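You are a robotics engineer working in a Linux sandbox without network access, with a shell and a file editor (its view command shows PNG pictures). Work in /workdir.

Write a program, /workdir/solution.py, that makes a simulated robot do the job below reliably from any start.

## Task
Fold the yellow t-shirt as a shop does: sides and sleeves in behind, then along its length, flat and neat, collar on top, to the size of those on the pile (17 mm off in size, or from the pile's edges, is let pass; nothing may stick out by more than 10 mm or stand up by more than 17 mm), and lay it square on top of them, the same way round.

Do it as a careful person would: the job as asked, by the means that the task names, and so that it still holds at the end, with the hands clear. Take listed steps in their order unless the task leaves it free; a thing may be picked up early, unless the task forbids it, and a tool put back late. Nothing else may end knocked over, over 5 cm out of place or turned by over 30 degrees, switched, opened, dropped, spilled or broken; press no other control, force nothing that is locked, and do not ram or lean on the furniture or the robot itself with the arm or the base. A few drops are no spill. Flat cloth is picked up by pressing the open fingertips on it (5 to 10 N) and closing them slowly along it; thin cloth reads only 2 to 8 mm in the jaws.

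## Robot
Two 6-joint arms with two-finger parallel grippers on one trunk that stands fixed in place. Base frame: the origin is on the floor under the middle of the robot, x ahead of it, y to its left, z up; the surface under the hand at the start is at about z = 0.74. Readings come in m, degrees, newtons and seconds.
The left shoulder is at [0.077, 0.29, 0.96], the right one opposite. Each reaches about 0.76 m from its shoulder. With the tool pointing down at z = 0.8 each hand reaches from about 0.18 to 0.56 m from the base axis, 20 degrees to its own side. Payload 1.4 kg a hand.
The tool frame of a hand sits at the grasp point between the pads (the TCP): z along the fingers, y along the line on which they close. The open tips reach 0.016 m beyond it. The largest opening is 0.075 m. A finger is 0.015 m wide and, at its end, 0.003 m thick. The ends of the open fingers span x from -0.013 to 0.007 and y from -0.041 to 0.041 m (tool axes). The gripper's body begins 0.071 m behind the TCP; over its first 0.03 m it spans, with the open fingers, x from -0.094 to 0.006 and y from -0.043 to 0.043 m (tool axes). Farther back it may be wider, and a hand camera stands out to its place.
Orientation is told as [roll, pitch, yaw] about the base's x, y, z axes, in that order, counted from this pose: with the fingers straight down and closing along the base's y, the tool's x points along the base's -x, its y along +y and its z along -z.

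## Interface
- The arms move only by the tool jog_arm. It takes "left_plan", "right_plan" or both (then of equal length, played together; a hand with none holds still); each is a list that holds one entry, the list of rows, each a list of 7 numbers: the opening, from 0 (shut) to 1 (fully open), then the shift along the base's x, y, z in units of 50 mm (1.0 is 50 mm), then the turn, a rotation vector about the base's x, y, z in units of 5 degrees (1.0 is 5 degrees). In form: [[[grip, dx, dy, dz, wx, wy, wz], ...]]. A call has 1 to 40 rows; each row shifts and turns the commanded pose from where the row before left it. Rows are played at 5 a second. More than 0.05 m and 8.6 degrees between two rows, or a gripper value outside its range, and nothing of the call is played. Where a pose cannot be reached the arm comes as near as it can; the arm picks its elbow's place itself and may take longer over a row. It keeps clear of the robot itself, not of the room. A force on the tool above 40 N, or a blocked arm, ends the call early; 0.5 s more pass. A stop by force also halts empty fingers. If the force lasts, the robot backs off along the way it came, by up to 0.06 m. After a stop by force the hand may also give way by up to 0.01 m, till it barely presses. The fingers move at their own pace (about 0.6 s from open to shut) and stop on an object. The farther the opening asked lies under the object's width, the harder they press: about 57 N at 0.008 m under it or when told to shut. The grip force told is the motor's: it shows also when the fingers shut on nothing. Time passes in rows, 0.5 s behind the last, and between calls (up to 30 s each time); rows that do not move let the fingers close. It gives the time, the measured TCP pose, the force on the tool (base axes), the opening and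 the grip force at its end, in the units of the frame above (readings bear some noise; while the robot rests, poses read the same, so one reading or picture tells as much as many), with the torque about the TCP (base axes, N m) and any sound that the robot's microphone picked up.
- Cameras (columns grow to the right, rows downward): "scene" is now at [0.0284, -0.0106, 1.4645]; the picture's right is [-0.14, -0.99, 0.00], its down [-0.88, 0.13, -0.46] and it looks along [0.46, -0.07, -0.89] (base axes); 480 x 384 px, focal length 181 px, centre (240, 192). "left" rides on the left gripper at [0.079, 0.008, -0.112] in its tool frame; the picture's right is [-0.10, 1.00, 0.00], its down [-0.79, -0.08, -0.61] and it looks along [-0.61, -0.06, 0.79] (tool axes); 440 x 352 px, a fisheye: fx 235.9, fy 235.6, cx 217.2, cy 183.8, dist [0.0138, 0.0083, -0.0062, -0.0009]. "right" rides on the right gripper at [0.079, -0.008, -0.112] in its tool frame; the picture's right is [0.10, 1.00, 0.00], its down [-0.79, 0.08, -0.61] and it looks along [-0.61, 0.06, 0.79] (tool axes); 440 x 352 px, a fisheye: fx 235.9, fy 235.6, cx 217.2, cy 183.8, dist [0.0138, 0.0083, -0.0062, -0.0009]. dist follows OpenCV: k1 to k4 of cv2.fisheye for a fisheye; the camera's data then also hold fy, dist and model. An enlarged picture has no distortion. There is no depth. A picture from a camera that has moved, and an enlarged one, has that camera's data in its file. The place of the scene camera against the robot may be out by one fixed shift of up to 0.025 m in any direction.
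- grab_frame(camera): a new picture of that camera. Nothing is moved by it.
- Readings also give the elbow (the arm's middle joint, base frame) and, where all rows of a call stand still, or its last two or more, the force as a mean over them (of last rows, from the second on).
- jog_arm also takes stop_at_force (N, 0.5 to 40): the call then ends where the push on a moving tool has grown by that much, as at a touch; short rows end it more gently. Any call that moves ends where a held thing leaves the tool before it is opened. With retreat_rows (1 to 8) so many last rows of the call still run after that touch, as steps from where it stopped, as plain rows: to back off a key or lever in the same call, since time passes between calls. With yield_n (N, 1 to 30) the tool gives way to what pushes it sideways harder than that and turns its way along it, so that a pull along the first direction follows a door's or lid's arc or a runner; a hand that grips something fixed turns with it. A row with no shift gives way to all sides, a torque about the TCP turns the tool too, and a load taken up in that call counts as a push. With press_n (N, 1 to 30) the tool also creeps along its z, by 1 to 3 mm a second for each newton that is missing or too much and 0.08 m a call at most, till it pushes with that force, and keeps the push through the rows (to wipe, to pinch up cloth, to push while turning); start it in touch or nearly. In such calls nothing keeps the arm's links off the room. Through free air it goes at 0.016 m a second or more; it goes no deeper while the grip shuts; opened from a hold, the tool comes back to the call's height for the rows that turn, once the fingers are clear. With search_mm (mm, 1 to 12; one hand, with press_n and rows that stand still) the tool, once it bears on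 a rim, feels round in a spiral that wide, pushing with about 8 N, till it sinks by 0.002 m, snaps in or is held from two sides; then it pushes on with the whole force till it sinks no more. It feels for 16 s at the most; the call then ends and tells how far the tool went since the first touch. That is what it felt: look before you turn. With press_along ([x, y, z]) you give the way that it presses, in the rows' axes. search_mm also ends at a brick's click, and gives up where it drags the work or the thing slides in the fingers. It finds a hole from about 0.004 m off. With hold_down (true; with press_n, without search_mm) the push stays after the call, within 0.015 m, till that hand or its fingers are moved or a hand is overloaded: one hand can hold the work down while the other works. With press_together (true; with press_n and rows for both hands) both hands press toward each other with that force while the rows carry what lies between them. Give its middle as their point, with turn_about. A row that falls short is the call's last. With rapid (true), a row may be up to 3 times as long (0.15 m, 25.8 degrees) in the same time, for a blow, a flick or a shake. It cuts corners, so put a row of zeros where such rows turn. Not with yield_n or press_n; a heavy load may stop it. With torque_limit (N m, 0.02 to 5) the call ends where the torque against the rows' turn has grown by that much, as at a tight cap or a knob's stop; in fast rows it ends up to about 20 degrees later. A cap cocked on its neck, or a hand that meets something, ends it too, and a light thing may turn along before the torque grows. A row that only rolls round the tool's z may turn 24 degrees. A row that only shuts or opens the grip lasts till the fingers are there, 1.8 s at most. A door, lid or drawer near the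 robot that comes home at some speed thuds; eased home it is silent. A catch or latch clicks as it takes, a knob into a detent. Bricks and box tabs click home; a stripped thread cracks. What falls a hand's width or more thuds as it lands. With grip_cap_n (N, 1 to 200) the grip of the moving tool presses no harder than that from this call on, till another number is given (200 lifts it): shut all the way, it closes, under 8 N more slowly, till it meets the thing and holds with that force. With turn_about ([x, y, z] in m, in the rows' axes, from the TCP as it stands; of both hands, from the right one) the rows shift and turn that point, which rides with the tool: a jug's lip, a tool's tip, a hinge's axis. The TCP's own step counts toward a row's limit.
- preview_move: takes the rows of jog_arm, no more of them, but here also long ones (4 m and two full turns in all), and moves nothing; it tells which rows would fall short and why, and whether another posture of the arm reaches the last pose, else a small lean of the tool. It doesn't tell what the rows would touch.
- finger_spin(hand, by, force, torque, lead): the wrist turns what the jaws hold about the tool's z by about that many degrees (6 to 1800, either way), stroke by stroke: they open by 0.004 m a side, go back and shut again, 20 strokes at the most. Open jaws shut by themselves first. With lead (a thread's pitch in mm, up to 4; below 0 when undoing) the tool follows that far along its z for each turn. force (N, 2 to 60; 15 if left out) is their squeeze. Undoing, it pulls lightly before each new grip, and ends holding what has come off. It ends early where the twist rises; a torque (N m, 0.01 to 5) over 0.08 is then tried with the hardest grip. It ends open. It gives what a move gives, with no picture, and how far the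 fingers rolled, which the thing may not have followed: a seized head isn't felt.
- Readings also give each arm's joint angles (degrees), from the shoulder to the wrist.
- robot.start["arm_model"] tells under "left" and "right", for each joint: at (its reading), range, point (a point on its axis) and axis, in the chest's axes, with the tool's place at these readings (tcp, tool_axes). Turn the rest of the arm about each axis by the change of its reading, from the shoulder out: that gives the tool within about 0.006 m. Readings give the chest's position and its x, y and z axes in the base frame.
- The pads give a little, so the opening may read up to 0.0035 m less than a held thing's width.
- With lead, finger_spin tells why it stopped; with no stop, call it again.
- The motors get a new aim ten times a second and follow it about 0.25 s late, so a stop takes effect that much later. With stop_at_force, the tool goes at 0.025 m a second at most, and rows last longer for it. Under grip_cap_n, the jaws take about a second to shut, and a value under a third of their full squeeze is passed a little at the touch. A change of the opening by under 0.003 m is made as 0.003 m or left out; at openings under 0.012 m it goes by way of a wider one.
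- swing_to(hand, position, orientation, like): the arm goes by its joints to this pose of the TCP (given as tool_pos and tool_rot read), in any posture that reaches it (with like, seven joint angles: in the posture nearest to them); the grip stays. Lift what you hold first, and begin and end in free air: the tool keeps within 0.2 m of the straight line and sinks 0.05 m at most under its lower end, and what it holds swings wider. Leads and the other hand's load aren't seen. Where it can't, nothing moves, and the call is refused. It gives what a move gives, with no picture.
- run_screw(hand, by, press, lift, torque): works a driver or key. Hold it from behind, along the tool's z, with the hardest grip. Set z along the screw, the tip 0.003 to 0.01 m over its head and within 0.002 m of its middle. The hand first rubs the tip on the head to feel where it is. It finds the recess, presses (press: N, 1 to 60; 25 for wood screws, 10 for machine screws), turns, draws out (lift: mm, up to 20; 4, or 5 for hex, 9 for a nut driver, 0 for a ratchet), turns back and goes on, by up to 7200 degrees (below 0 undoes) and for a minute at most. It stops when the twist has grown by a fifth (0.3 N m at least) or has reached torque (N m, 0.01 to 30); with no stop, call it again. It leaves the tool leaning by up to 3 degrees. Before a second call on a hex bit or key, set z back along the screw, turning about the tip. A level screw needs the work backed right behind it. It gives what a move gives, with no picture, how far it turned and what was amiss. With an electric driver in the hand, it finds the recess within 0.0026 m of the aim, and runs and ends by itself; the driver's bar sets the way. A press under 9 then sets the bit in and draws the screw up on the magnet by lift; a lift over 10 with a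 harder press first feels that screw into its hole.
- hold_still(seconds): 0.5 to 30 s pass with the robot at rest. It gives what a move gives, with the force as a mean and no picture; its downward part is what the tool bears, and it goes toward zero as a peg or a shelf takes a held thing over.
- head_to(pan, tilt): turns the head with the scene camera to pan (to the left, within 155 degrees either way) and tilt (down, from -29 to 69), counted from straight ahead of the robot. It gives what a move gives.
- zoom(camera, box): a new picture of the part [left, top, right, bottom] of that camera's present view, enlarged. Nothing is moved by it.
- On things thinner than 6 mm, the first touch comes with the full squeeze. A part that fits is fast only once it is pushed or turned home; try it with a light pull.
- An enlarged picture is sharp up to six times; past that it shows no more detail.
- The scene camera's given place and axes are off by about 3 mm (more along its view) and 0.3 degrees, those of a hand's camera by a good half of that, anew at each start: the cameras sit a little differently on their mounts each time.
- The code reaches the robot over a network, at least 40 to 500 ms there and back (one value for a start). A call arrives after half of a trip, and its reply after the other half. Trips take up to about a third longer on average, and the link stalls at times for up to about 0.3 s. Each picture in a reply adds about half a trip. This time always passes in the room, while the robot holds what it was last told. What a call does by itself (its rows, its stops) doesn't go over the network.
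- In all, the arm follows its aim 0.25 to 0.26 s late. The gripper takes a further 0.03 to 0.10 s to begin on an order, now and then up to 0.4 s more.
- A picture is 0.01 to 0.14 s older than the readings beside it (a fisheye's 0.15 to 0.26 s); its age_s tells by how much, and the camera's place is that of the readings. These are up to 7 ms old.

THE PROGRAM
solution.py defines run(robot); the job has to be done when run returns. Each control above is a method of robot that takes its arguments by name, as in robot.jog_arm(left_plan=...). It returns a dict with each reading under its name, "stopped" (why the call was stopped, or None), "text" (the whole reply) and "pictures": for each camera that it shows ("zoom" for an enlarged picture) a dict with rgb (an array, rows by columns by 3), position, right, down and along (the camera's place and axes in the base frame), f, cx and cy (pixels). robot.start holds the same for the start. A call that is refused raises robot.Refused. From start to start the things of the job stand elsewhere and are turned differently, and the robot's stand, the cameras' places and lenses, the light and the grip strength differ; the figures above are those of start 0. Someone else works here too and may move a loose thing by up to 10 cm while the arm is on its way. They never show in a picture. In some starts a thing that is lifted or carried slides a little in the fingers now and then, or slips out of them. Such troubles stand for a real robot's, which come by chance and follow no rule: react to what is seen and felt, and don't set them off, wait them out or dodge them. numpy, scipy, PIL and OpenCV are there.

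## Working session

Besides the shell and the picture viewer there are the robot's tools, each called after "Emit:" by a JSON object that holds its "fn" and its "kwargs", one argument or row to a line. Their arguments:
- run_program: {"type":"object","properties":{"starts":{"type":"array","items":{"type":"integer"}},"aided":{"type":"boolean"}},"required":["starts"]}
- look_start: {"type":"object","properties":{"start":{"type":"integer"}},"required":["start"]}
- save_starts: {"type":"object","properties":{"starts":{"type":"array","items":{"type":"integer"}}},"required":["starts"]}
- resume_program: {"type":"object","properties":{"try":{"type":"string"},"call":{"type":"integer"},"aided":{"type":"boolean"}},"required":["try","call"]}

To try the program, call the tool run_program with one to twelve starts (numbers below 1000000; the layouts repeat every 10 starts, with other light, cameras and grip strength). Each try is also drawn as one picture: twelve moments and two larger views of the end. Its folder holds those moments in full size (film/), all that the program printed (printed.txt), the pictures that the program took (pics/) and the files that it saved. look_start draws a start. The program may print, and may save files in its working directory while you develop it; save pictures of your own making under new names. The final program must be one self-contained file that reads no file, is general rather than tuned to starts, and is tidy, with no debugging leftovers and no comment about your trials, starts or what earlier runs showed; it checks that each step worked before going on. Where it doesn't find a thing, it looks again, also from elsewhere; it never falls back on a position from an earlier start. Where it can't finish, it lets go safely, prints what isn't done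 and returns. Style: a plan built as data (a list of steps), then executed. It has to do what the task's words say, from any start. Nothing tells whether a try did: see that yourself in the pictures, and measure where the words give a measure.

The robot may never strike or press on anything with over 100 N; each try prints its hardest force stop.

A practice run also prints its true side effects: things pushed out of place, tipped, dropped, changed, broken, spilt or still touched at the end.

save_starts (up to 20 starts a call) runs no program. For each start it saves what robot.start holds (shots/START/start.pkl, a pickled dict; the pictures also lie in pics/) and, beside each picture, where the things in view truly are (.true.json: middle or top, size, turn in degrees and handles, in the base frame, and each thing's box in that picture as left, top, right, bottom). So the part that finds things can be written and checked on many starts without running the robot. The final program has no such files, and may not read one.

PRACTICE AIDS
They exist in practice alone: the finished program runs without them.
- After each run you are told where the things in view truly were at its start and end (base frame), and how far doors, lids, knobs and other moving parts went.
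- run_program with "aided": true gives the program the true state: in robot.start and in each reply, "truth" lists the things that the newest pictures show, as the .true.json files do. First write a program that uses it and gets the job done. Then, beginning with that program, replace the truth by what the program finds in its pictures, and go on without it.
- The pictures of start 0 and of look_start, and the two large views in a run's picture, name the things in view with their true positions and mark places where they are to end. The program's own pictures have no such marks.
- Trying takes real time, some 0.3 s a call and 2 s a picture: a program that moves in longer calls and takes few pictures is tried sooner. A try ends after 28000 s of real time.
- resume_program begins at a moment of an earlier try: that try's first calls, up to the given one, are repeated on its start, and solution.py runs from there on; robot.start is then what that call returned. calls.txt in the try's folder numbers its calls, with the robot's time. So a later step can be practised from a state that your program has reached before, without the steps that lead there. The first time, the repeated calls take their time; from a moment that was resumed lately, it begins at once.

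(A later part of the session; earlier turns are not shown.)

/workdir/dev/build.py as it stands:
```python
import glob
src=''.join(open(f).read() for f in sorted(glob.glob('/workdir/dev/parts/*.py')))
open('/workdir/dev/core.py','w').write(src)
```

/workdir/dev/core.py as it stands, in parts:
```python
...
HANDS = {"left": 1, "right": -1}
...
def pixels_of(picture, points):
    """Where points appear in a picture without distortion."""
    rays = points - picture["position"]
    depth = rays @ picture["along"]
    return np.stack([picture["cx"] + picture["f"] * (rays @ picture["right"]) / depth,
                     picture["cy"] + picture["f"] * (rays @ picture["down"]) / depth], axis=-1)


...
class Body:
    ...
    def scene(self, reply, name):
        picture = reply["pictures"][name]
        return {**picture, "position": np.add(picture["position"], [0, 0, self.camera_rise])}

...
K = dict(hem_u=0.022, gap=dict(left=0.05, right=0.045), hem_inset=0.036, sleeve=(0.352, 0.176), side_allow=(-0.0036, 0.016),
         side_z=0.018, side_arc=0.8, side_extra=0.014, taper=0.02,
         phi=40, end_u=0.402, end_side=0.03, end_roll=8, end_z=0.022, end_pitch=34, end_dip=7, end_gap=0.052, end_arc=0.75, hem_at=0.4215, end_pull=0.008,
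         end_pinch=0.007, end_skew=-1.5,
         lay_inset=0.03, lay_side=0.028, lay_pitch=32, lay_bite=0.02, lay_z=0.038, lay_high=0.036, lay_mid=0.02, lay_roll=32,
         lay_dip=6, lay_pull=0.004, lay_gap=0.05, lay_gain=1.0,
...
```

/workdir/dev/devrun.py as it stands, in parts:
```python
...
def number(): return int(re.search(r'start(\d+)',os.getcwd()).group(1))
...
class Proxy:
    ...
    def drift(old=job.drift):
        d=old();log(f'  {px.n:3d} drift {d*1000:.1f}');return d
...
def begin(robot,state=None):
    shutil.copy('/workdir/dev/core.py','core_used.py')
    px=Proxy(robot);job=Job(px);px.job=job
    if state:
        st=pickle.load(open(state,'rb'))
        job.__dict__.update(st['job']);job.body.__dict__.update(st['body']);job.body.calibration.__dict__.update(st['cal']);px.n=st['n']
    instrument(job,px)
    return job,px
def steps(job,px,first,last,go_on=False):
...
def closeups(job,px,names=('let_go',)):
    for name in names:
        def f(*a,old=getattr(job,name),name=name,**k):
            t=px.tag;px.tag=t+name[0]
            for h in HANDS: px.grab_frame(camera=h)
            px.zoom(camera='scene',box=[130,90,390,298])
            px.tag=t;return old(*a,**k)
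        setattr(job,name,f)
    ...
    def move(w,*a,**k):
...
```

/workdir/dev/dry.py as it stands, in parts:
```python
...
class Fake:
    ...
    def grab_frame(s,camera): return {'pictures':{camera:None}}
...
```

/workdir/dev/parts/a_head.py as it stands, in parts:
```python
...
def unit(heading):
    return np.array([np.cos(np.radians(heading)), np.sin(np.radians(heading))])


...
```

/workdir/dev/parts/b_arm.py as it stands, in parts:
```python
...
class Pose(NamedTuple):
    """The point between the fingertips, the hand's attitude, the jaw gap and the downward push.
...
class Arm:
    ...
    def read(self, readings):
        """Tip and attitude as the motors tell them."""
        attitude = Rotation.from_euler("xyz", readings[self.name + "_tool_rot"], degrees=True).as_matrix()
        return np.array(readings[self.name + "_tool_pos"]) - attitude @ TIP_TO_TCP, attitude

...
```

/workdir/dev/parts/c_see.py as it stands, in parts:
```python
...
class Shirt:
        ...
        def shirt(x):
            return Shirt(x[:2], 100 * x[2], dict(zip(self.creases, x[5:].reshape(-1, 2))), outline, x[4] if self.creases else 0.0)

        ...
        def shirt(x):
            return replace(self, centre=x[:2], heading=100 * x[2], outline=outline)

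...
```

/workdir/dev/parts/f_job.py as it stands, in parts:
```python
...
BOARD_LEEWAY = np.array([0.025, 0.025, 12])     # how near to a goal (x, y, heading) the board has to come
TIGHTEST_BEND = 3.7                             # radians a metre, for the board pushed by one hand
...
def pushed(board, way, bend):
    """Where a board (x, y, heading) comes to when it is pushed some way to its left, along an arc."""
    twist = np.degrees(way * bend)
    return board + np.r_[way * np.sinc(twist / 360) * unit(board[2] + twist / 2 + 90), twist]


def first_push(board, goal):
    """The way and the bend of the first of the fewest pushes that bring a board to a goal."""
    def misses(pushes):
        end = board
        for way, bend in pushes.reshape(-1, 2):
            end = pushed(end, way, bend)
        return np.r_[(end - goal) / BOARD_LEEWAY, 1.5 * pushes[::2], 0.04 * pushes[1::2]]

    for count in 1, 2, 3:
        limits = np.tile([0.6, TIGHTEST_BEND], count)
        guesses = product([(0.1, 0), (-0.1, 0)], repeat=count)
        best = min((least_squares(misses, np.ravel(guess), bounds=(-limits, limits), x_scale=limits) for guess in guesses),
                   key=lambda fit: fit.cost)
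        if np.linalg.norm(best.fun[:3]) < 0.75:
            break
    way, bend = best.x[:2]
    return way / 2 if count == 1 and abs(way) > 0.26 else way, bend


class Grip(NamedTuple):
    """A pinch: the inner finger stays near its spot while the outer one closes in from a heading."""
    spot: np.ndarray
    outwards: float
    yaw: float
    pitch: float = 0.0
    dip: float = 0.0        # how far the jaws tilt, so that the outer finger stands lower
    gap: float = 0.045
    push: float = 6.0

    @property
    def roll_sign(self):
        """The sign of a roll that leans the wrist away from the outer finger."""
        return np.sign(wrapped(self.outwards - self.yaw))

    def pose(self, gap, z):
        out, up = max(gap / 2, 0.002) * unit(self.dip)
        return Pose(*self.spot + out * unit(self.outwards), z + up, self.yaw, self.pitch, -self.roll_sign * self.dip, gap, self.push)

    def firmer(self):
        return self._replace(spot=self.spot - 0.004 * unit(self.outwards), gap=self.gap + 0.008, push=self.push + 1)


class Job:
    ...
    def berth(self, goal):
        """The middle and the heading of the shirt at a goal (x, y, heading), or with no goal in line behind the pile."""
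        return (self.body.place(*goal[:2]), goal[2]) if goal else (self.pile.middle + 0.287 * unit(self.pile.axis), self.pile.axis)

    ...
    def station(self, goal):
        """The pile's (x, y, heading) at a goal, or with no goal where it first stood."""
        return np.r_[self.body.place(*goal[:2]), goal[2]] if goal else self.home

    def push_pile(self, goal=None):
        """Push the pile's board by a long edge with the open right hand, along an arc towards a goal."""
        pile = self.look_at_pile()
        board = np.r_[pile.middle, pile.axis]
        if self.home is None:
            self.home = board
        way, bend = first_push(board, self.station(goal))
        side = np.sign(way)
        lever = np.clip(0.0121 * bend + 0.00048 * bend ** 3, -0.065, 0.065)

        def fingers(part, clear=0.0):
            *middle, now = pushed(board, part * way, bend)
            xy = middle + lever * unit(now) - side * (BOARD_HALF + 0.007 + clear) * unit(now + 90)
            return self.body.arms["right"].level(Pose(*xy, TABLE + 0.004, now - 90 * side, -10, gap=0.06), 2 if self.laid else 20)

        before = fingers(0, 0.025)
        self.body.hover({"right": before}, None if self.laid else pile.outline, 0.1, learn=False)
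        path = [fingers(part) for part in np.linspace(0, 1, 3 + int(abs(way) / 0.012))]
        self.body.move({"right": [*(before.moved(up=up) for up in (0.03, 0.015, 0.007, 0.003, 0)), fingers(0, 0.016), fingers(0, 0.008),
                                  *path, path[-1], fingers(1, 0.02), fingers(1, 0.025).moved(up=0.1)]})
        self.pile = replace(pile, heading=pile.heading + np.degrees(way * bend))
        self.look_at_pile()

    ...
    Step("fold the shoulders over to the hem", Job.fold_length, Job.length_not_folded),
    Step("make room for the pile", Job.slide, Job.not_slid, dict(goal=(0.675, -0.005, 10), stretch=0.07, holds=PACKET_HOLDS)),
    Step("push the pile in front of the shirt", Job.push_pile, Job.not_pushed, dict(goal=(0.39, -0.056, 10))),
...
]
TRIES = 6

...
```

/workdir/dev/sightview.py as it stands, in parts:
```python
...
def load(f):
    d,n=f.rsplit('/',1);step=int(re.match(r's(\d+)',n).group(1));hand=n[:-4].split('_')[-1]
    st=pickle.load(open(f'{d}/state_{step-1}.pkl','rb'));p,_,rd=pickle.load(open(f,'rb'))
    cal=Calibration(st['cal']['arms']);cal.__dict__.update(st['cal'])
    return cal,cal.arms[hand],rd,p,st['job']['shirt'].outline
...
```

View /workdir/shots/7/pics/000_scene.png

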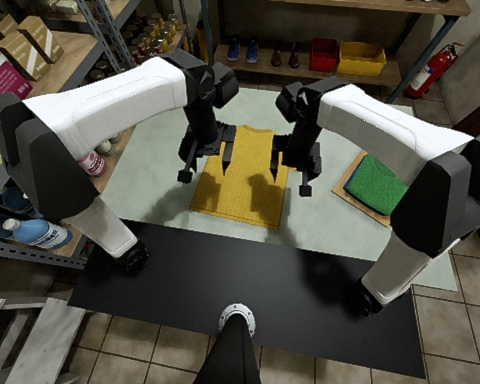

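```bash
cd /workdir; python - <<'E'
def sub(f,a,b,n=1):
    s=open(f).read();assert s.count(a)>=1,(f,a);s=s.replace(a,b) if n==0 else s.replace(a,b,n);open(f,'w').write(s)
J='dev/parts/f_job.py'
sub(J,"1.5 * pushes[::2], 0.04 * pushes[1::2]]","3 * pushes[::2], 0.08 * pushes[1::2]]")
sub(J,"if np.linalg.norm(best.fun[:3]) < 0.75:","if np.abs(best.fun[:3]).max() < 0.7:")
sub(J,"return way / 2 if count == 1 and abs(way) > 0.26 else way, bend","return way / 2 if abs(way) > 0.26 else way, bend")
sub(J,"goal=(0.675, -0.005, 10)","goal=(0.685, 0.005, 10)")
sub(J,"0.287 * unit","0.297 * unit")
E
time python dev/dry.py 'range(10)' 2>&1 | sed 's/np.float64//g'
```

```text
0 pushes [((0.19), (-0.2)), ((0.19), (-0.2))] end [ 4. -0.  2.] gap 39 None
0 pushes [((-0.19), (-0.2)), ((-0.19), (-0.2))] end [-1.  1.  0.] gap 40 None
1 pushes [((0.16), (-0.4)), ((0.16), (-0.2))] end [-8. -2. -3.] gap 50 None
1 pushes [((-0.16), (-0.3)), ((-0.16), (-0.3))] end [ 1.  1. -0.] gap 39 None
2 pushes [((0.2), (-0.3)), ((0.2), (-0.4))] end [ 4. -0.  2.] gap 38 None
2 pushes [((-0.2), (-0.4)), ((-0.2), (-0.4))] end [-1.  1.  0.] gap 38 None
3 pushes [((0.17), (3.7)), ((0.14), (-1.6))] end [ 1. -0.  0.] gap 21 None
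3 pushes [((-0.15), (-1.5)), ((-0.16), (3.6))] end [-1.  1.  1.] gap 15 None
4 pushes [((0.18), (3.1)), ((0.17), (-1.4))] end [ 1. -1.  0.] gap 28 None
4 pushes [((-0.17), (-1.4)), ((-0.18), (3.0))] end [-1.  1.  1.] gap 20 None
5 pushes [((0.16), (0.6)), ((0.17), (0.5))] end [ 5. -0.  2.] gap 38 None
5 pushes [((-0.16), (0.6)), ((-0.16), (0.6))] end [-1.  1.  0.] gap 38 None
6 pushes [((0.19), (3.7)), ((0.18), (-2.5))] end [ 1. -0.  1.] gap 17 None
6 pushes [((-0.18), (-2.5)), ((-0.18), (3.6))] end [-1.  0.  1.] gap 7 None
7 pushes [((0.16), (3.7)), ((0.16), (3.7)), ((0.1), (-3.7))] end [13. 10.  7.] gap -13 None
7 pushes [((-0.15), (-1.6)), ((-0.14), (3.7)), ((-0.14), (3.7))] end [-3. -1.  3.] gap 17 None
8 pushes [((0.19), (0.3)), ((0.19), (0.4))] end [-6. -2. -2.] gap 49 None
8 pushes [((-0.19), (0.3)), ((-0.19), (0.3))] end [ 1.  1. -0.] gap 39 None
9 pushes [((0.21), (-0.8)), ((0.21), (-0.7))] end [-2. -2. -1.] gap 47 None
9 pushes [((-0.21), (-0.8)), ((-0.21), (-0.8))] end [-0.  1. -0.] gap 35 None
turn the shirt across the table : rplate=27#5 llean=-30#0 rlean=-23#0
smooth the shirt : rpile=35#1 llean=-15#4 rlean=-24#4
fold the near side in : 
draw the shirt nearer : 
fold the far side in : llean=-2#0
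turn the collar towards the robot : lJ6=9#0 rtable=30#0 rlean=-39#0
fold the shoulders over to the hem : lplate=26#0 ltable=25#0 rplate=26#0 rpile=10#3 rtable=33#0 llean=-18#0 rlean=-14#1
make room for the pile : ltable=27#0 rpile=17#1 rtable=15#0 llean=-18#0 rlean=-24#0
push the pile in front of the shirt : rpile=11#9 rJ4=12#6 rlean=-11#6
line the shirt up with the pile : ltable=25#8 rpile=34#7 rtable=4#7 llean=-18#8 rlean=-28#7
pull the shirt onto the pile : lplate=14#1 lpile=20#5 rplate=33#1 rpile=9#7 rtable=29#7 rlean=-13#7
push the pile back into its place : rpile=14#7 rJ6=6#9 rJ4=12#6 rlean=-12#7
time 222.3000000000001
real	0m26.107s
user	0m26.135s
sys	0m0.177s
```

```bash
cd /workdir; python - <<'E'
import sys,pickle,glob;sys.path.insert(0,'dev')
from core import *
ims=[]
for d in ['034_start1047','034_start1040','034_start1046']:
    f=sorted(glob.glob(f'runs/{d}/pics/*scene.png'))[1]
    import json
    p=json.load(open(f[:-4]+'.json'));p={k:np.array(v) if isinstance(v,list) else v for k,v in p.items()};rgb=cv2.imread(f)
    X,Y=np.meshgrid(np.arange(1.0,0.05,-.003),np.arange(.3,-1.0,-.003),indexing='ij')
    im=cv2.remap(rgb,(pixels_of(p,np.dstack([X,Y,X*0+.74]))-.5).astype('f4'),None,cv2.INTER_LINEAR)
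    g=((X+.0015)%.1<.003)|((Y+.0015)%.1<.003);g&=(np.indices(X.shape).sum(0)%6<2);im[g]=(255,0,0);ims.append(im)
cv2.imwrite('dev/m.png',np.hstack(ims))
E
```

```text
(no output)
```

View /workdir/dev/m.png

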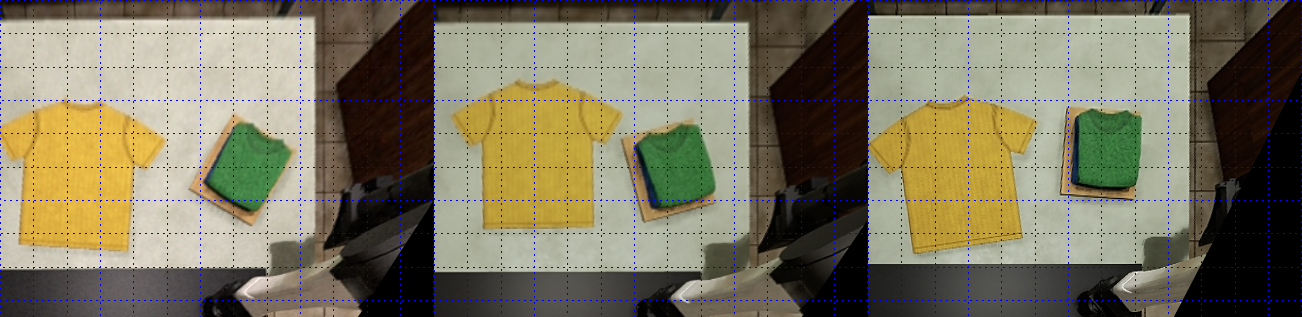

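```bash
cd /workdir; python - <<'E'
def sub(f,a,b,n=1):
    s=open(f).read();assert s.count(a)>=1,(f,a);s=s.replace(a,b) if n==0 else s.replace(a,b,n);open(f,'w').write(s)
J='dev/parts/f_job.py'
s=open(J).read()
a=s.index('def first_push');b=s.index('class Grip')
s=s[:a]+'''def first_push(board, goal, trespass):
    """The way and the bend of the first of the fewest pushes that bring a board to a goal, with no stop that trespasses."""
    def misses(pushes):
        stops = [board]
        for way, bend in pushes.reshape(-1, 2):
            stops.append(pushed(stops[-1], way, bend))
        effort = pushes * np.resize([1.5, 0.04], len(pushes))
        return np.r_[effort, (stops[-1] - goal) / BOARD_LEEWAY, [trespass(stop) / 0.01 for stop in stops[1:-1]]]

    for count in 1, 2, 3:
        limits = np.tile([0.6, TIGHTEST_BEND], count)
        guesses = product([(0.1, 0), (-0.1, 0)], repeat=count)
        best = min((least_squares(misses, np.ravel(guess), bounds=(-limits, limits), x_scale=limits) for guess in guesses),
                   key=lambda fit: fit.cost)
        if np.abs(best.fun[2 * count:]).max() < 0.6:
            break
    way, bend = best.x[:2]
    return way / 2 if abs(way) > 0.26 else way, bend


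'''+s[b:]
open(J,'w').write(s)
sub(J,"first_push(board, self.station(goal))","first_push(board, self.station(goal), self.trespass)")
sub(J,'''    def push_pile(''','''    def trespass(self, board):
        """How far the pile's board would stand nearer the table's end than at first, or too near the shirt."""
        return max(0, self.home[1] - board[1], 0 if self.laid else 0.31 - np.linalg.norm(board[:2] - self.shirt.middle))

    def push_pile(''')
sub(J,"TRIES = 6","TRIES = 7")
E
time python dev/dry.py 'range(10)' 2>&1 | sed 's/np.float64//g'
```

```text
0 pushes [((0.19), (-0.2)), ((0.19), (-0.2))] end [4. 1. 2.] gap 39 None
0 pushes [((-0.19), (-0.2)), ((-0.19), (-0.2))] end [-0.  0.  0.] gap 40 None
1 pushes [((0.16), (-0.4)), ((0.16), (-0.2))] end [-8. -1. -3.] gap 50 None
1 pushes [((-0.16), (-0.3)), ((-0.16), (-0.3))] end [ 1.  0. -0.] gap 39 None
2 pushes [((0.2), (-0.3)), ((0.2), (-0.4))] end [4. 1. 2.] gap 38 None
2 pushes [((-0.2), (-0.4)), ((-0.2), (-0.4))] end [-0.  0.  0.] gap 38 None
3 pushes [((0.17), (3.7)), ((0.14), (-1.8))] end [ 0. -0.  0.] gap 22 None
3 pushes [((-0.14), (-1.7)), ((-0.17), (3.7))] end [-0.  0.  0.] gap 14 None
4 pushes [((0.18), (3.1)), ((0.17), (-1.5))] end [ 0. -0.  0.] gap 29 None
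4 pushes [((-0.17), (-1.5)), ((-0.18), (3.1))] end [-0.  0.  0.] gap 19 None
5 pushes [((0.16), (0.6)), ((0.17), (0.5))] end [5. 1. 2.] gap 38 None
5 pushes [((-0.16), (0.6)), ((-0.17), (0.6))] end [-1.  0.  0.] gap 38 None
6 pushes [((0.19), (3.7)), ((0.18), (-2.6))] end [ 0. -0.  0.] gap 18 None
6 pushes [((-0.18), (-2.6)), ((-0.19), (3.7))] end [-0.  0.  0.] gap 5 None
7 pushes [((0.16), (3.7)), ((-0.04), (-1.7)), ((0.15), (3.7)), ((0.15), (-3.4))] end [0. 0. 0.] gap 9 None
7 pushes [((-0.12), (-3.7)), ((-0.14), (3.7)), ((-0.14), (3.7))] end [-5. -3.  5.] gap -2 None
8 pushes [((0.19), (0.3)), ((0.19), (0.4))] end [-6. -1. -2.] gap 49 None
8 pushes [((-0.19), (0.3)), ((-0.19), (0.3))] end [ 1.  0. -0.] gap 39 None
9 pushes [((0.21), (-0.8)), ((0.21), (-0.7))] end [-2. -1. -1.] gap 47 None
9 pushes [((-0.21), (-0.8)), ((-0.21), (-0.8))] end [ 0.  0. -0.] gap 35 None
turn the shirt across the table : rplate=27#5 llean=-30#0 rlean=-23#0
smooth the shirt : rpile=35#1 llean=-15#4 rlean=-24#4
fold the near side in : 
draw the shirt nearer : 
fold the far side in : llean=-2#0
turn the collar towards the robot : lJ6=9#0 rtable=30#0 rlean=-39#0
fold the shoulders over to the hem : lplate=26#0 ltable=25#0 rplate=26#0 rpile=10#3 rtable=33#0 llean=-18#0 rlean=-14#1
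make room for the pile : ltable=27#0 rpile=17#1 rtable=15#0 llean=-18#0 rlean=-24#0
push the pile in front of the shirt : rpile=11#9 rJ4=12#1 rlean=-11#6
line the shirt up with the pile : ltable=26#8 rtable=13#0 llean=-18#8 rlean=-25#0
pull the shirt onto the pile : lplate=14#1 lpile=20#0 rplate=33#1 rpile=16#5 rtable=34#5 rlean=-8#5
push the pile back into its place : rplate=32#7 rpile=19#5 rJ6=6#9 rJ4=12#3 rlean=-10#7
time 222.3000000000001
real	0m29.377s
user	0m29.411s
sys	0m0.164s
```

```bash
cd /workdir
cat > solution.py <<'E'
import sys; sys.path.insert(0,'/workdir/dev')
from devrun import *
def run(robot):
    job,px=begin(robot);n=number()
    if n%2: K.update(lay_z=.046,lay_mid=.014)
    if not steps(job,px,0,11,go_on=True): return
    closeups(job,px)
    if not steps(job,px,11,12,go_on=True): return
    px.tag='s11z';p=job.pile
    job.body.move({h:[Pose(*p.middle+.13*s*unit(p.axis+90),.86,p.axis-90*s,20,gap=.07)]*3 for h,s in HANDS.items()})
    for h in HANDS: px.grab_frame(camera=h)
    steps(job,px,12,13,go_on=True)
E
```

```text
(no output)
```

Emit:
{"fn": "run_program", "kwargs": {
  "starts": [1060,1061,1062,1063,1064,1065,1066,1067,1068,1069,1073,1076],
  "aided": true
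}}

```text
start 1060: the program ran to its end; ended at 289 s after 128 calls; force stops 0; side effects: none; picture: runs/035_start1060/film.png
truly, at the start (base frame, m): yellow t-shirt middle [0.549, -0.022, 0.742], its own corners (two of the hem, then the upper outer ends) [[0.32, -0.191, 0.742], [0.316, 0.142, 0.742], [0.661, 0.232, 0.743], [0.667, -0.273, 0.743]], the middle of its top edge [0.752, -0.019, 0.742], 100% lying open; folded green t-shirt middle [0.484, -0.418, 0.78], turned -74.0 degrees; folded blue t-shirt middle [0.493, -0.406, 0.759], turned -76.0 degrees; linen board middle [0.488, -0.412, 0.744], turned -75.0 degrees
truly, at the end (base frame, m): yellow t-shirt middle [0.476, -0.422, 0.804], its own corners (two of the hem, then the upper outer ends) [[0.563, -0.365, 0.8], [0.577, -0.401, 0.8], [0.485, -0.483, 0.8], [0.468, -0.353, 0.801]], the middle of its top edge [0.576, -0.394, 0.801], 27% lying open; folded green t-shirt middle [0.48, -0.418, 0.78], turned -72.0 degrees; folded blue t-shirt middle [0.496, -0.406, 0.759], turned -74.0 degrees; linen board middle [0.492, -0.409, 0.744], turned -72.0 degrees
While trying to turn the collar towards the robot: the left hand does not find the shirt where it was seen.

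start 1061: the program ran to its end; ended at 131 s after 72 calls; force stops 0; side effects: none; picture: runs/035_start1061/film.png
truly, at the start (base frame, m): yellow t-shirt middle [0.525, 0.045, 0.742], its own corners (two of the hem, then the upper outer ends) [[0.255, -0.048, 0.742], [0.35, 0.271, 0.742], [0.707, 0.255, 0.743], [0.563, -0.229, 0.743]], the middle of its top edge [0.719, -0.012, 0.742], 100% lying open; folded green t-shirt middle [0.436, -0.368, 0.78], turned -77.0 degrees; folded blue t-shirt middle [0.447, -0.356, 0.759], turned -79.0 degrees; linen board middle [0.44, -0.363, 0.744], turned -78.0 degrees
truly, at the end (base frame, m): yellow t-shirt middle [0.484, 0.103, 0.742], its own corners (two of the hem, then the upper outer ends) [[0.644, -0.13, 0.742], [0.311, -0.111, 0.742], [0.239, 0.221, 0.741], [0.733, 0.202, 0.742]], the middle of its top edge [0.49, 0.302, 0.742], 100% lying open; folded green t-shirt middle [0.436, -0.368, 0.78], turned -77.0 degrees; folded blue t-shirt middle [0.447, -0.356, 0.759], turned -79.0 degrees; linen board middle [0.44, -0.363, 0.744], turned -78.0 degrees
While trying to turn the shirt across the table: a move ended early (out of reach).
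While trying to smooth the shirt: a move ended early (out of reach).
FAULT 2 the shirt is rucked

start 1062: the program ran to its end; ended at 146 s after 76 calls; force stops 0; side effects: none; picture: runs/035_start1062/film.png
truly, at the start (base frame, m): yellow t-shirt middle [0.525, 0.061, 0.742], its own corners (two of the hem, then the upper outer ends) [[0.25, -0.014, 0.742], [0.366, 0.298, 0.742], [0.721, 0.257, 0.743], [0.544, -0.216, 0.743]], the middle of its top edge [0.715, -0.01, 0.742], 100% lying open; folded green t-shirt middle [0.503, -0.436, 0.78], turned -70.0 degrees; folded blue t-shirt middle [0.512, -0.427, 0.759], turned -73.0 degrees; linen board middle [0.506, -0.43, 0.744], turned -71.0 degrees
truly, at the end (base frame, m): yellow t-shirt middle [0.478, 0.088, 0.742], its own corners (two of the hem, then the upper outer ends) [[0.633, -0.148, 0.742], [0.303, -0.119, 0.742], [0.233, 0.206, 0.742], [0.727, 0.184, 0.742]], the middle of its top edge [0.486, 0.288, 0.742], 100% lying open; folded green t-shirt middle [0.503, -0.436, 0.78], turned -70.0 degrees; folded blue t-shirt middle [0.512, -0.427, 0.759], turned -73.0 degrees; linen board middle [0.506, -0.43, 0.744], turned -71.0 degrees
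While trying to turn the shirt across the table: a move ended early (out of reach).
While trying to smooth the shirt: the left hand does not find the shirt where it was seen.
FAULT 2 the shirt is rucked

start 1063: the program ran to its end; ended at 320 s after 141 calls; force stops 0; side effects: none; picture: runs/035_start1063/film.png
truly, at the start (base frame, m): yellow t-shirt middle [0.497, 0.124, 0.742], its own corners (two of the hem, then the upper outer ends) [[0.274, -0.055, 0.742], [0.257, 0.278, 0.742], [0.599, 0.381, 0.743], [0.625, -0.123, 0.743]], the middle of its top edge [0.7, 0.134, 0.742], 100% lying open; folded green t-shirt middle [0.451, -0.359, 0.78], turned -102.0 degrees; folded blue t-shirt middle [0.46, -0.36, 0.759], turned -105.0 degrees; linen board middle [0.457, -0.355, 0.744], turned -104.0 degrees
truly, at the end (base frame, m): yellow t-shirt middle [0.438, -0.348, 0.803], its own corners (two of the hem, then the upper outer ends) [[0.531, -0.355, 0.802], [0.538, -0.376, 0.801], [0.429, -0.398, 0.8], [0.463, -0.277, 0.8]], the middle of its top edge [0.54, -0.375, 0.804], 27% lying open; folded green t-shirt middle [0.451, -0.353, 0.78], turned -101.0 degrees; folded blue t-shirt middle [0.462, -0.355, 0.759], turned -103.0 degrees; linen board middle [0.458, -0.349, 0.744], turned -102.0 degrees

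start 1064: the program ran to its end; ended at 245 s after 122 calls; force stops 0; side effects: none; picture: runs/035_start1064/film.png
truly, at the start (base frame, m): yellow t-shirt middle [0.497, 0.01, 0.742], its own corners (two of the hem, then the upper outer ends) [[0.29, -0.186, 0.742], [0.245, 0.144, 0.742], [0.577, 0.275, 0.743], [0.645, -0.225, 0.743]], the middle of its top edge [0.698, 0.037, 0.742], 100% lying open; folded green t-shirt middle [0.469, -0.4, 0.78], turned -98.0 degrees; folded blue t-shirt middle [0.479, -0.404, 0.759], turned -100.0 degrees; linen board middle [0.475, -0.396, 0.744], turned -99.0 degrees
truly, at the end (base frame, m): yellow t-shirt middle [0.46, -0.391, 0.803], its own corners (two of the hem, then the upper outer ends) [[0.559, -0.374, 0.801], [0.561, -0.412, 0.8], [0.45, -0.448, 0.799], [0.493, -0.363, 0.801]], the middle of its top edge [0.567, -0.404, 0.8], 27% lying open; folded green t-shirt middle [0.469, -0.391, 0.78], turned -96.0 degrees; folded blue t-shirt middle [0.479, -0.394, 0.759], turned -98.0 degrees; linen board middle [0.474, -0.387, 0.744], turned -97.0 degrees

start 1065: the program ran to its end; ended at 250 s after 127 calls; force stops 0; side effects: none; picture: runs/035_start1065/film.png
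truly, at the start (base frame, m): yellow t-shirt middle [0.465, 0.05, 0.742], its own corners (two of the hem, then the upper outer ends) [[0.186, -0.008, 0.742], [0.32, 0.296, 0.742], [0.671, 0.235, 0.743], [0.468, -0.227, 0.743]], the middle of its top edge [0.65, -0.031, 0.742], 100% lying open; folded green t-shirt middle [0.433, -0.383, 0.78], turned -89.0 degrees; folded blue t-shirt middle [0.443, -0.379, 0.759], turned -91.0 degrees; linen board middle [0.438, -0.378, 0.744], turned -90.0 degrees
truly, at the end (base frame, m): yellow t-shirt middle [0.43, -0.378, 0.803], its own corners (two of the hem, then the upper outer ends) [[0.517, -0.349, 0.8], [0.524, -0.382, 0.8], [0.436, -0.437, 0.8], [0.444, -0.315, 0.799]], the middle of its top edge [0.539, -0.378, 0.794], 27% lying open; folded green t-shirt middle [0.442, -0.378, 0.78], turned -89.0 degrees; folded blue t-shirt middle [0.452, -0.374, 0.759], turned -92.0 degrees; linen board middle [0.448, -0.373, 0.744], turned -90.0 degrees

start 1066: the program ran to its end; ended at 242 s after 130 calls; force stops 0; side effects: none; picture: runs/035_start1066/film.png
truly, at the start (base frame, m): yellow t-shirt middle [0.473, 0.041, 0.742], its own corners (two of the hem, then the upper outer ends) [[0.267, -0.157, 0.742], [0.22, 0.173, 0.742], [0.551, 0.307, 0.743], [0.622, -0.193, 0.743]], the middle of its top edge [0.674, 0.07, 0.742], 100% lying open
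truly, at the end (base frame, m): yellow t-shirt middle [0.505, -0.37, 0.802], its own corners (two of the hem, then the upper outer ends) [[0.606, -0.35, 0.8], [0.608, -0.39, 0.801], [0.514, -0.429, 0.799], [0.513, -0.29, 0.797]], the middle of its top edge [0.611, -0.368, 0.799], 27% lying open; folded green t-shirt middle [0.51, -0.368, 0.78], turned -87.0 degrees; folded blue t-shirt middle [0.523, -0.364, 0.759], turned -90.0 degrees; linen board middle [0.518, -0.366, 0.744], turned -89.0 degrees

start 1067: the program ran to its end; ended at 270 s after 152 calls; force stops 0; side effects: none; picture: runs/035_start1067/film.png
truly, at the start (base frame, m): yellow t-shirt middle [0.481, 0.055, 0.742], its own corners (two of the hem, then the upper outer ends) [[0.239, -0.095, 0.742], [0.262, 0.237, 0.742], [0.613, 0.298, 0.743], [0.578, -0.205, 0.743]], the middle of its top edge [0.683, 0.04, 0.742], 100% lying open; folded green t-shirt middle [0.473, -0.44, 0.78], turned -120.0 degrees; folded blue t-shirt middle [0.482, -0.436, 0.759], turned -122.0 degrees; linen board middle [0.48, -0.438, 0.744], turned -121.0 degrees
truly, at the end (base frame, m): yellow t-shirt middle [0.478, -0.427, 0.804], its own corners (two of the hem, then the upper outer ends) [[0.575, -0.433, 0.801], [0.557, -0.465, 0.801], [0.46, -0.451, 0.806], [0.521, -0.382, 0.799]], the middle of its top edge [0.582, -0.454, 0.793], 27% lying open; folded green t-shirt middle [0.483, -0.428, 0.78], turned -108.0 degrees; folded blue t-shirt middle [0.494, -0.428, 0.759], turned -112.0 degrees; linen board middle [0.491, -0.427, 0.744], turned -110.0 degrees

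start 1068: the program ran to its end; ended at 263 s after 146 calls; force stops 0; side effects: none; picture: runs/035_start1068/film.png
truly, at the start (base frame, m): yellow t-shirt middle [0.513, 0.041, 0.742], its own corners (two of the hem, then the upper outer ends) [[0.239, -0.039, 0.742], [0.35, 0.275, 0.742], [0.705, 0.24, 0.743], [0.537, -0.235, 0.743]], the middle of its top edge [0.704, -0.027, 0.742], 100% lying open; folded green t-shirt middle [0.412, -0.434, 0.78], turned -89.0 degrees; folded blue t-shirt middle [0.422, -0.43, 0.759], turned -92.0 degrees; linen board middle [0.417, -0.429, 0.744], turned -91.0 degrees
truly, at the end (base frame, m): yellow t-shirt middle [0.413, -0.429, 0.803], its own corners (two of the hem, then the upper outer ends) [[0.5, -0.396, 0.8], [0.5, -0.432, 0.801], [0.425, -0.483, 0.8], [0.419, -0.376, 0.8]], the middle of its top edge [0.521, -0.423, 0.792], 28% lying open; folded green t-shirt middle [0.422, -0.425, 0.78], turned -92.0 degrees; folded blue t-shirt middle [0.436, -0.423, 0.759], turned -94.0 degrees; linen board middle [0.431, -0.42, 0.744], turned -93.0 degrees
While trying to pull the shirt onto the pile: the left hand caught no cloth.

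start 1069: the program ran to its end; ended at 231 s after 120 calls; force stops 0; side effects: none; picture: runs/035_start1069/film.png
truly, at the start (base frame, m): yellow t-shirt middle [0.549, 0.052, 0.742], its own corners (two of the hem, then the upper outer ends) [[0.401, -0.193, 0.742], [0.27, 0.113, 0.742], [0.555, 0.329, 0.743], [0.753, -0.135, 0.743]], the middle of its top edge [0.735, 0.131, 0.742], 100% lying open; folded green t-shirt middle [0.514, -0.449, 0.78], turned -63.0 degrees; folded blue t-shirt middle [0.52, -0.445, 0.759], turned -65.0 degrees
truly, at the end (base frame, m): yellow t-shirt middle [0.512, -0.451, 0.803], its own corners (two of the hem, then the upper outer ends) [[0.603, -0.387, 0.801], [0.612, -0.423, 0.802], [0.539, -0.501, 0.8], [0.521, -0.383, 0.8]], the middle of its top edge [0.602, -0.41, 0.801], 28% lying open; folded green t-shirt middle [0.52, -0.448, 0.78], turned -63.0 degrees; folded blue t-shirt middle [0.528, -0.443, 0.759], turned -66.0 degrees; linen board middle [0.524, -0.441, 0.744], turned -64.0 degrees

start 1073: the program ran to its end; ended at 277 s after 120 calls; force stops 0; side effects: none; picture: runs/035_start1073/film.png
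truly, at the start (base frame, m): yellow t-shirt middle [0.497, 0.123, 0.742], its own corners (two of the hem, then the upper outer ends) [[0.274, -0.055, 0.742], [0.257, 0.278, 0.742], [0.599, 0.381, 0.743], [0.625, -0.123, 0.743]], the middle of its top edge [0.7, 0.134, 0.742], 100% lying open; folded green t-shirt middle [0.45, -0.359, 0.78], turned -103.0 degrees; folded blue t-shirt middle [0.46, -0.36, 0.759], turned -105.0 degrees; linen board middle [0.456, -0.356, 0.744], turned -104.0 degrees
truly, at the end (base frame, m): yellow t-shirt middle [0.444, -0.348, 0.803], its own corners (two of the hem, then the upper outer ends) [[0.547, -0.336, 0.8], [0.549, -0.37, 0.802], [0.421, -0.417, 0.8], [0.458, -0.276, 0.799]], the middle of its top edge [0.547, -0.375, 0.806], 27% lying open; folded green t-shirt middle [0.46, -0.353, 0.78], turned -99.0 degrees; folded blue t-shirt middle [0.47, -0.356, 0.759], turned -102.0 degrees; linen board middle [0.466, -0.349, 0.744], turned -100.0 degrees

start 1076: the program ran to its end; ended at 257 s after 128 calls; force stops 1, the hardest at 40 N; side effects: none; picture: runs/035_start1076/film.png
truly, at the start (base frame, m): yellow t-shirt middle [0.473, 0.041, 0.742], its own corners (two of the hem, then the upper outer ends) [[0.267, -0.157, 0.742], [0.22, 0.173, 0.742], [0.551, 0.307, 0.743], [0.622, -0.193, 0.743]], the middle of its top edge [0.674, 0.07, 0.742], 100% lying open
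truly, at the end (base frame, m): yellow t-shirt middle [0.511, -0.373, 0.804], its own corners (two of the hem, then the upper outer ends) [[0.605, -0.35, 0.8], [0.607, -0.386, 0.802], [0.544, -0.437, 0.799], [0.536, -0.316, 0.799]], the middle of its top edge [0.618, -0.37, 0.795], 27% lying open; folded green t-shirt middle [0.518, -0.37, 0.78], turned -86.0 degrees; folded blue t-shirt middle [0.53, -0.365, 0.759], turned -89.0 degrees; linen board middle [0.523, -0.367, 0.744], turned -88.0 degrees
While trying to push the pile back into its place: a move ended early (stopped in row 11 (right hand): the force on the tool passed its limit at 40 N (the readings are from after the stop); the commanded pose is now the measured one).
```

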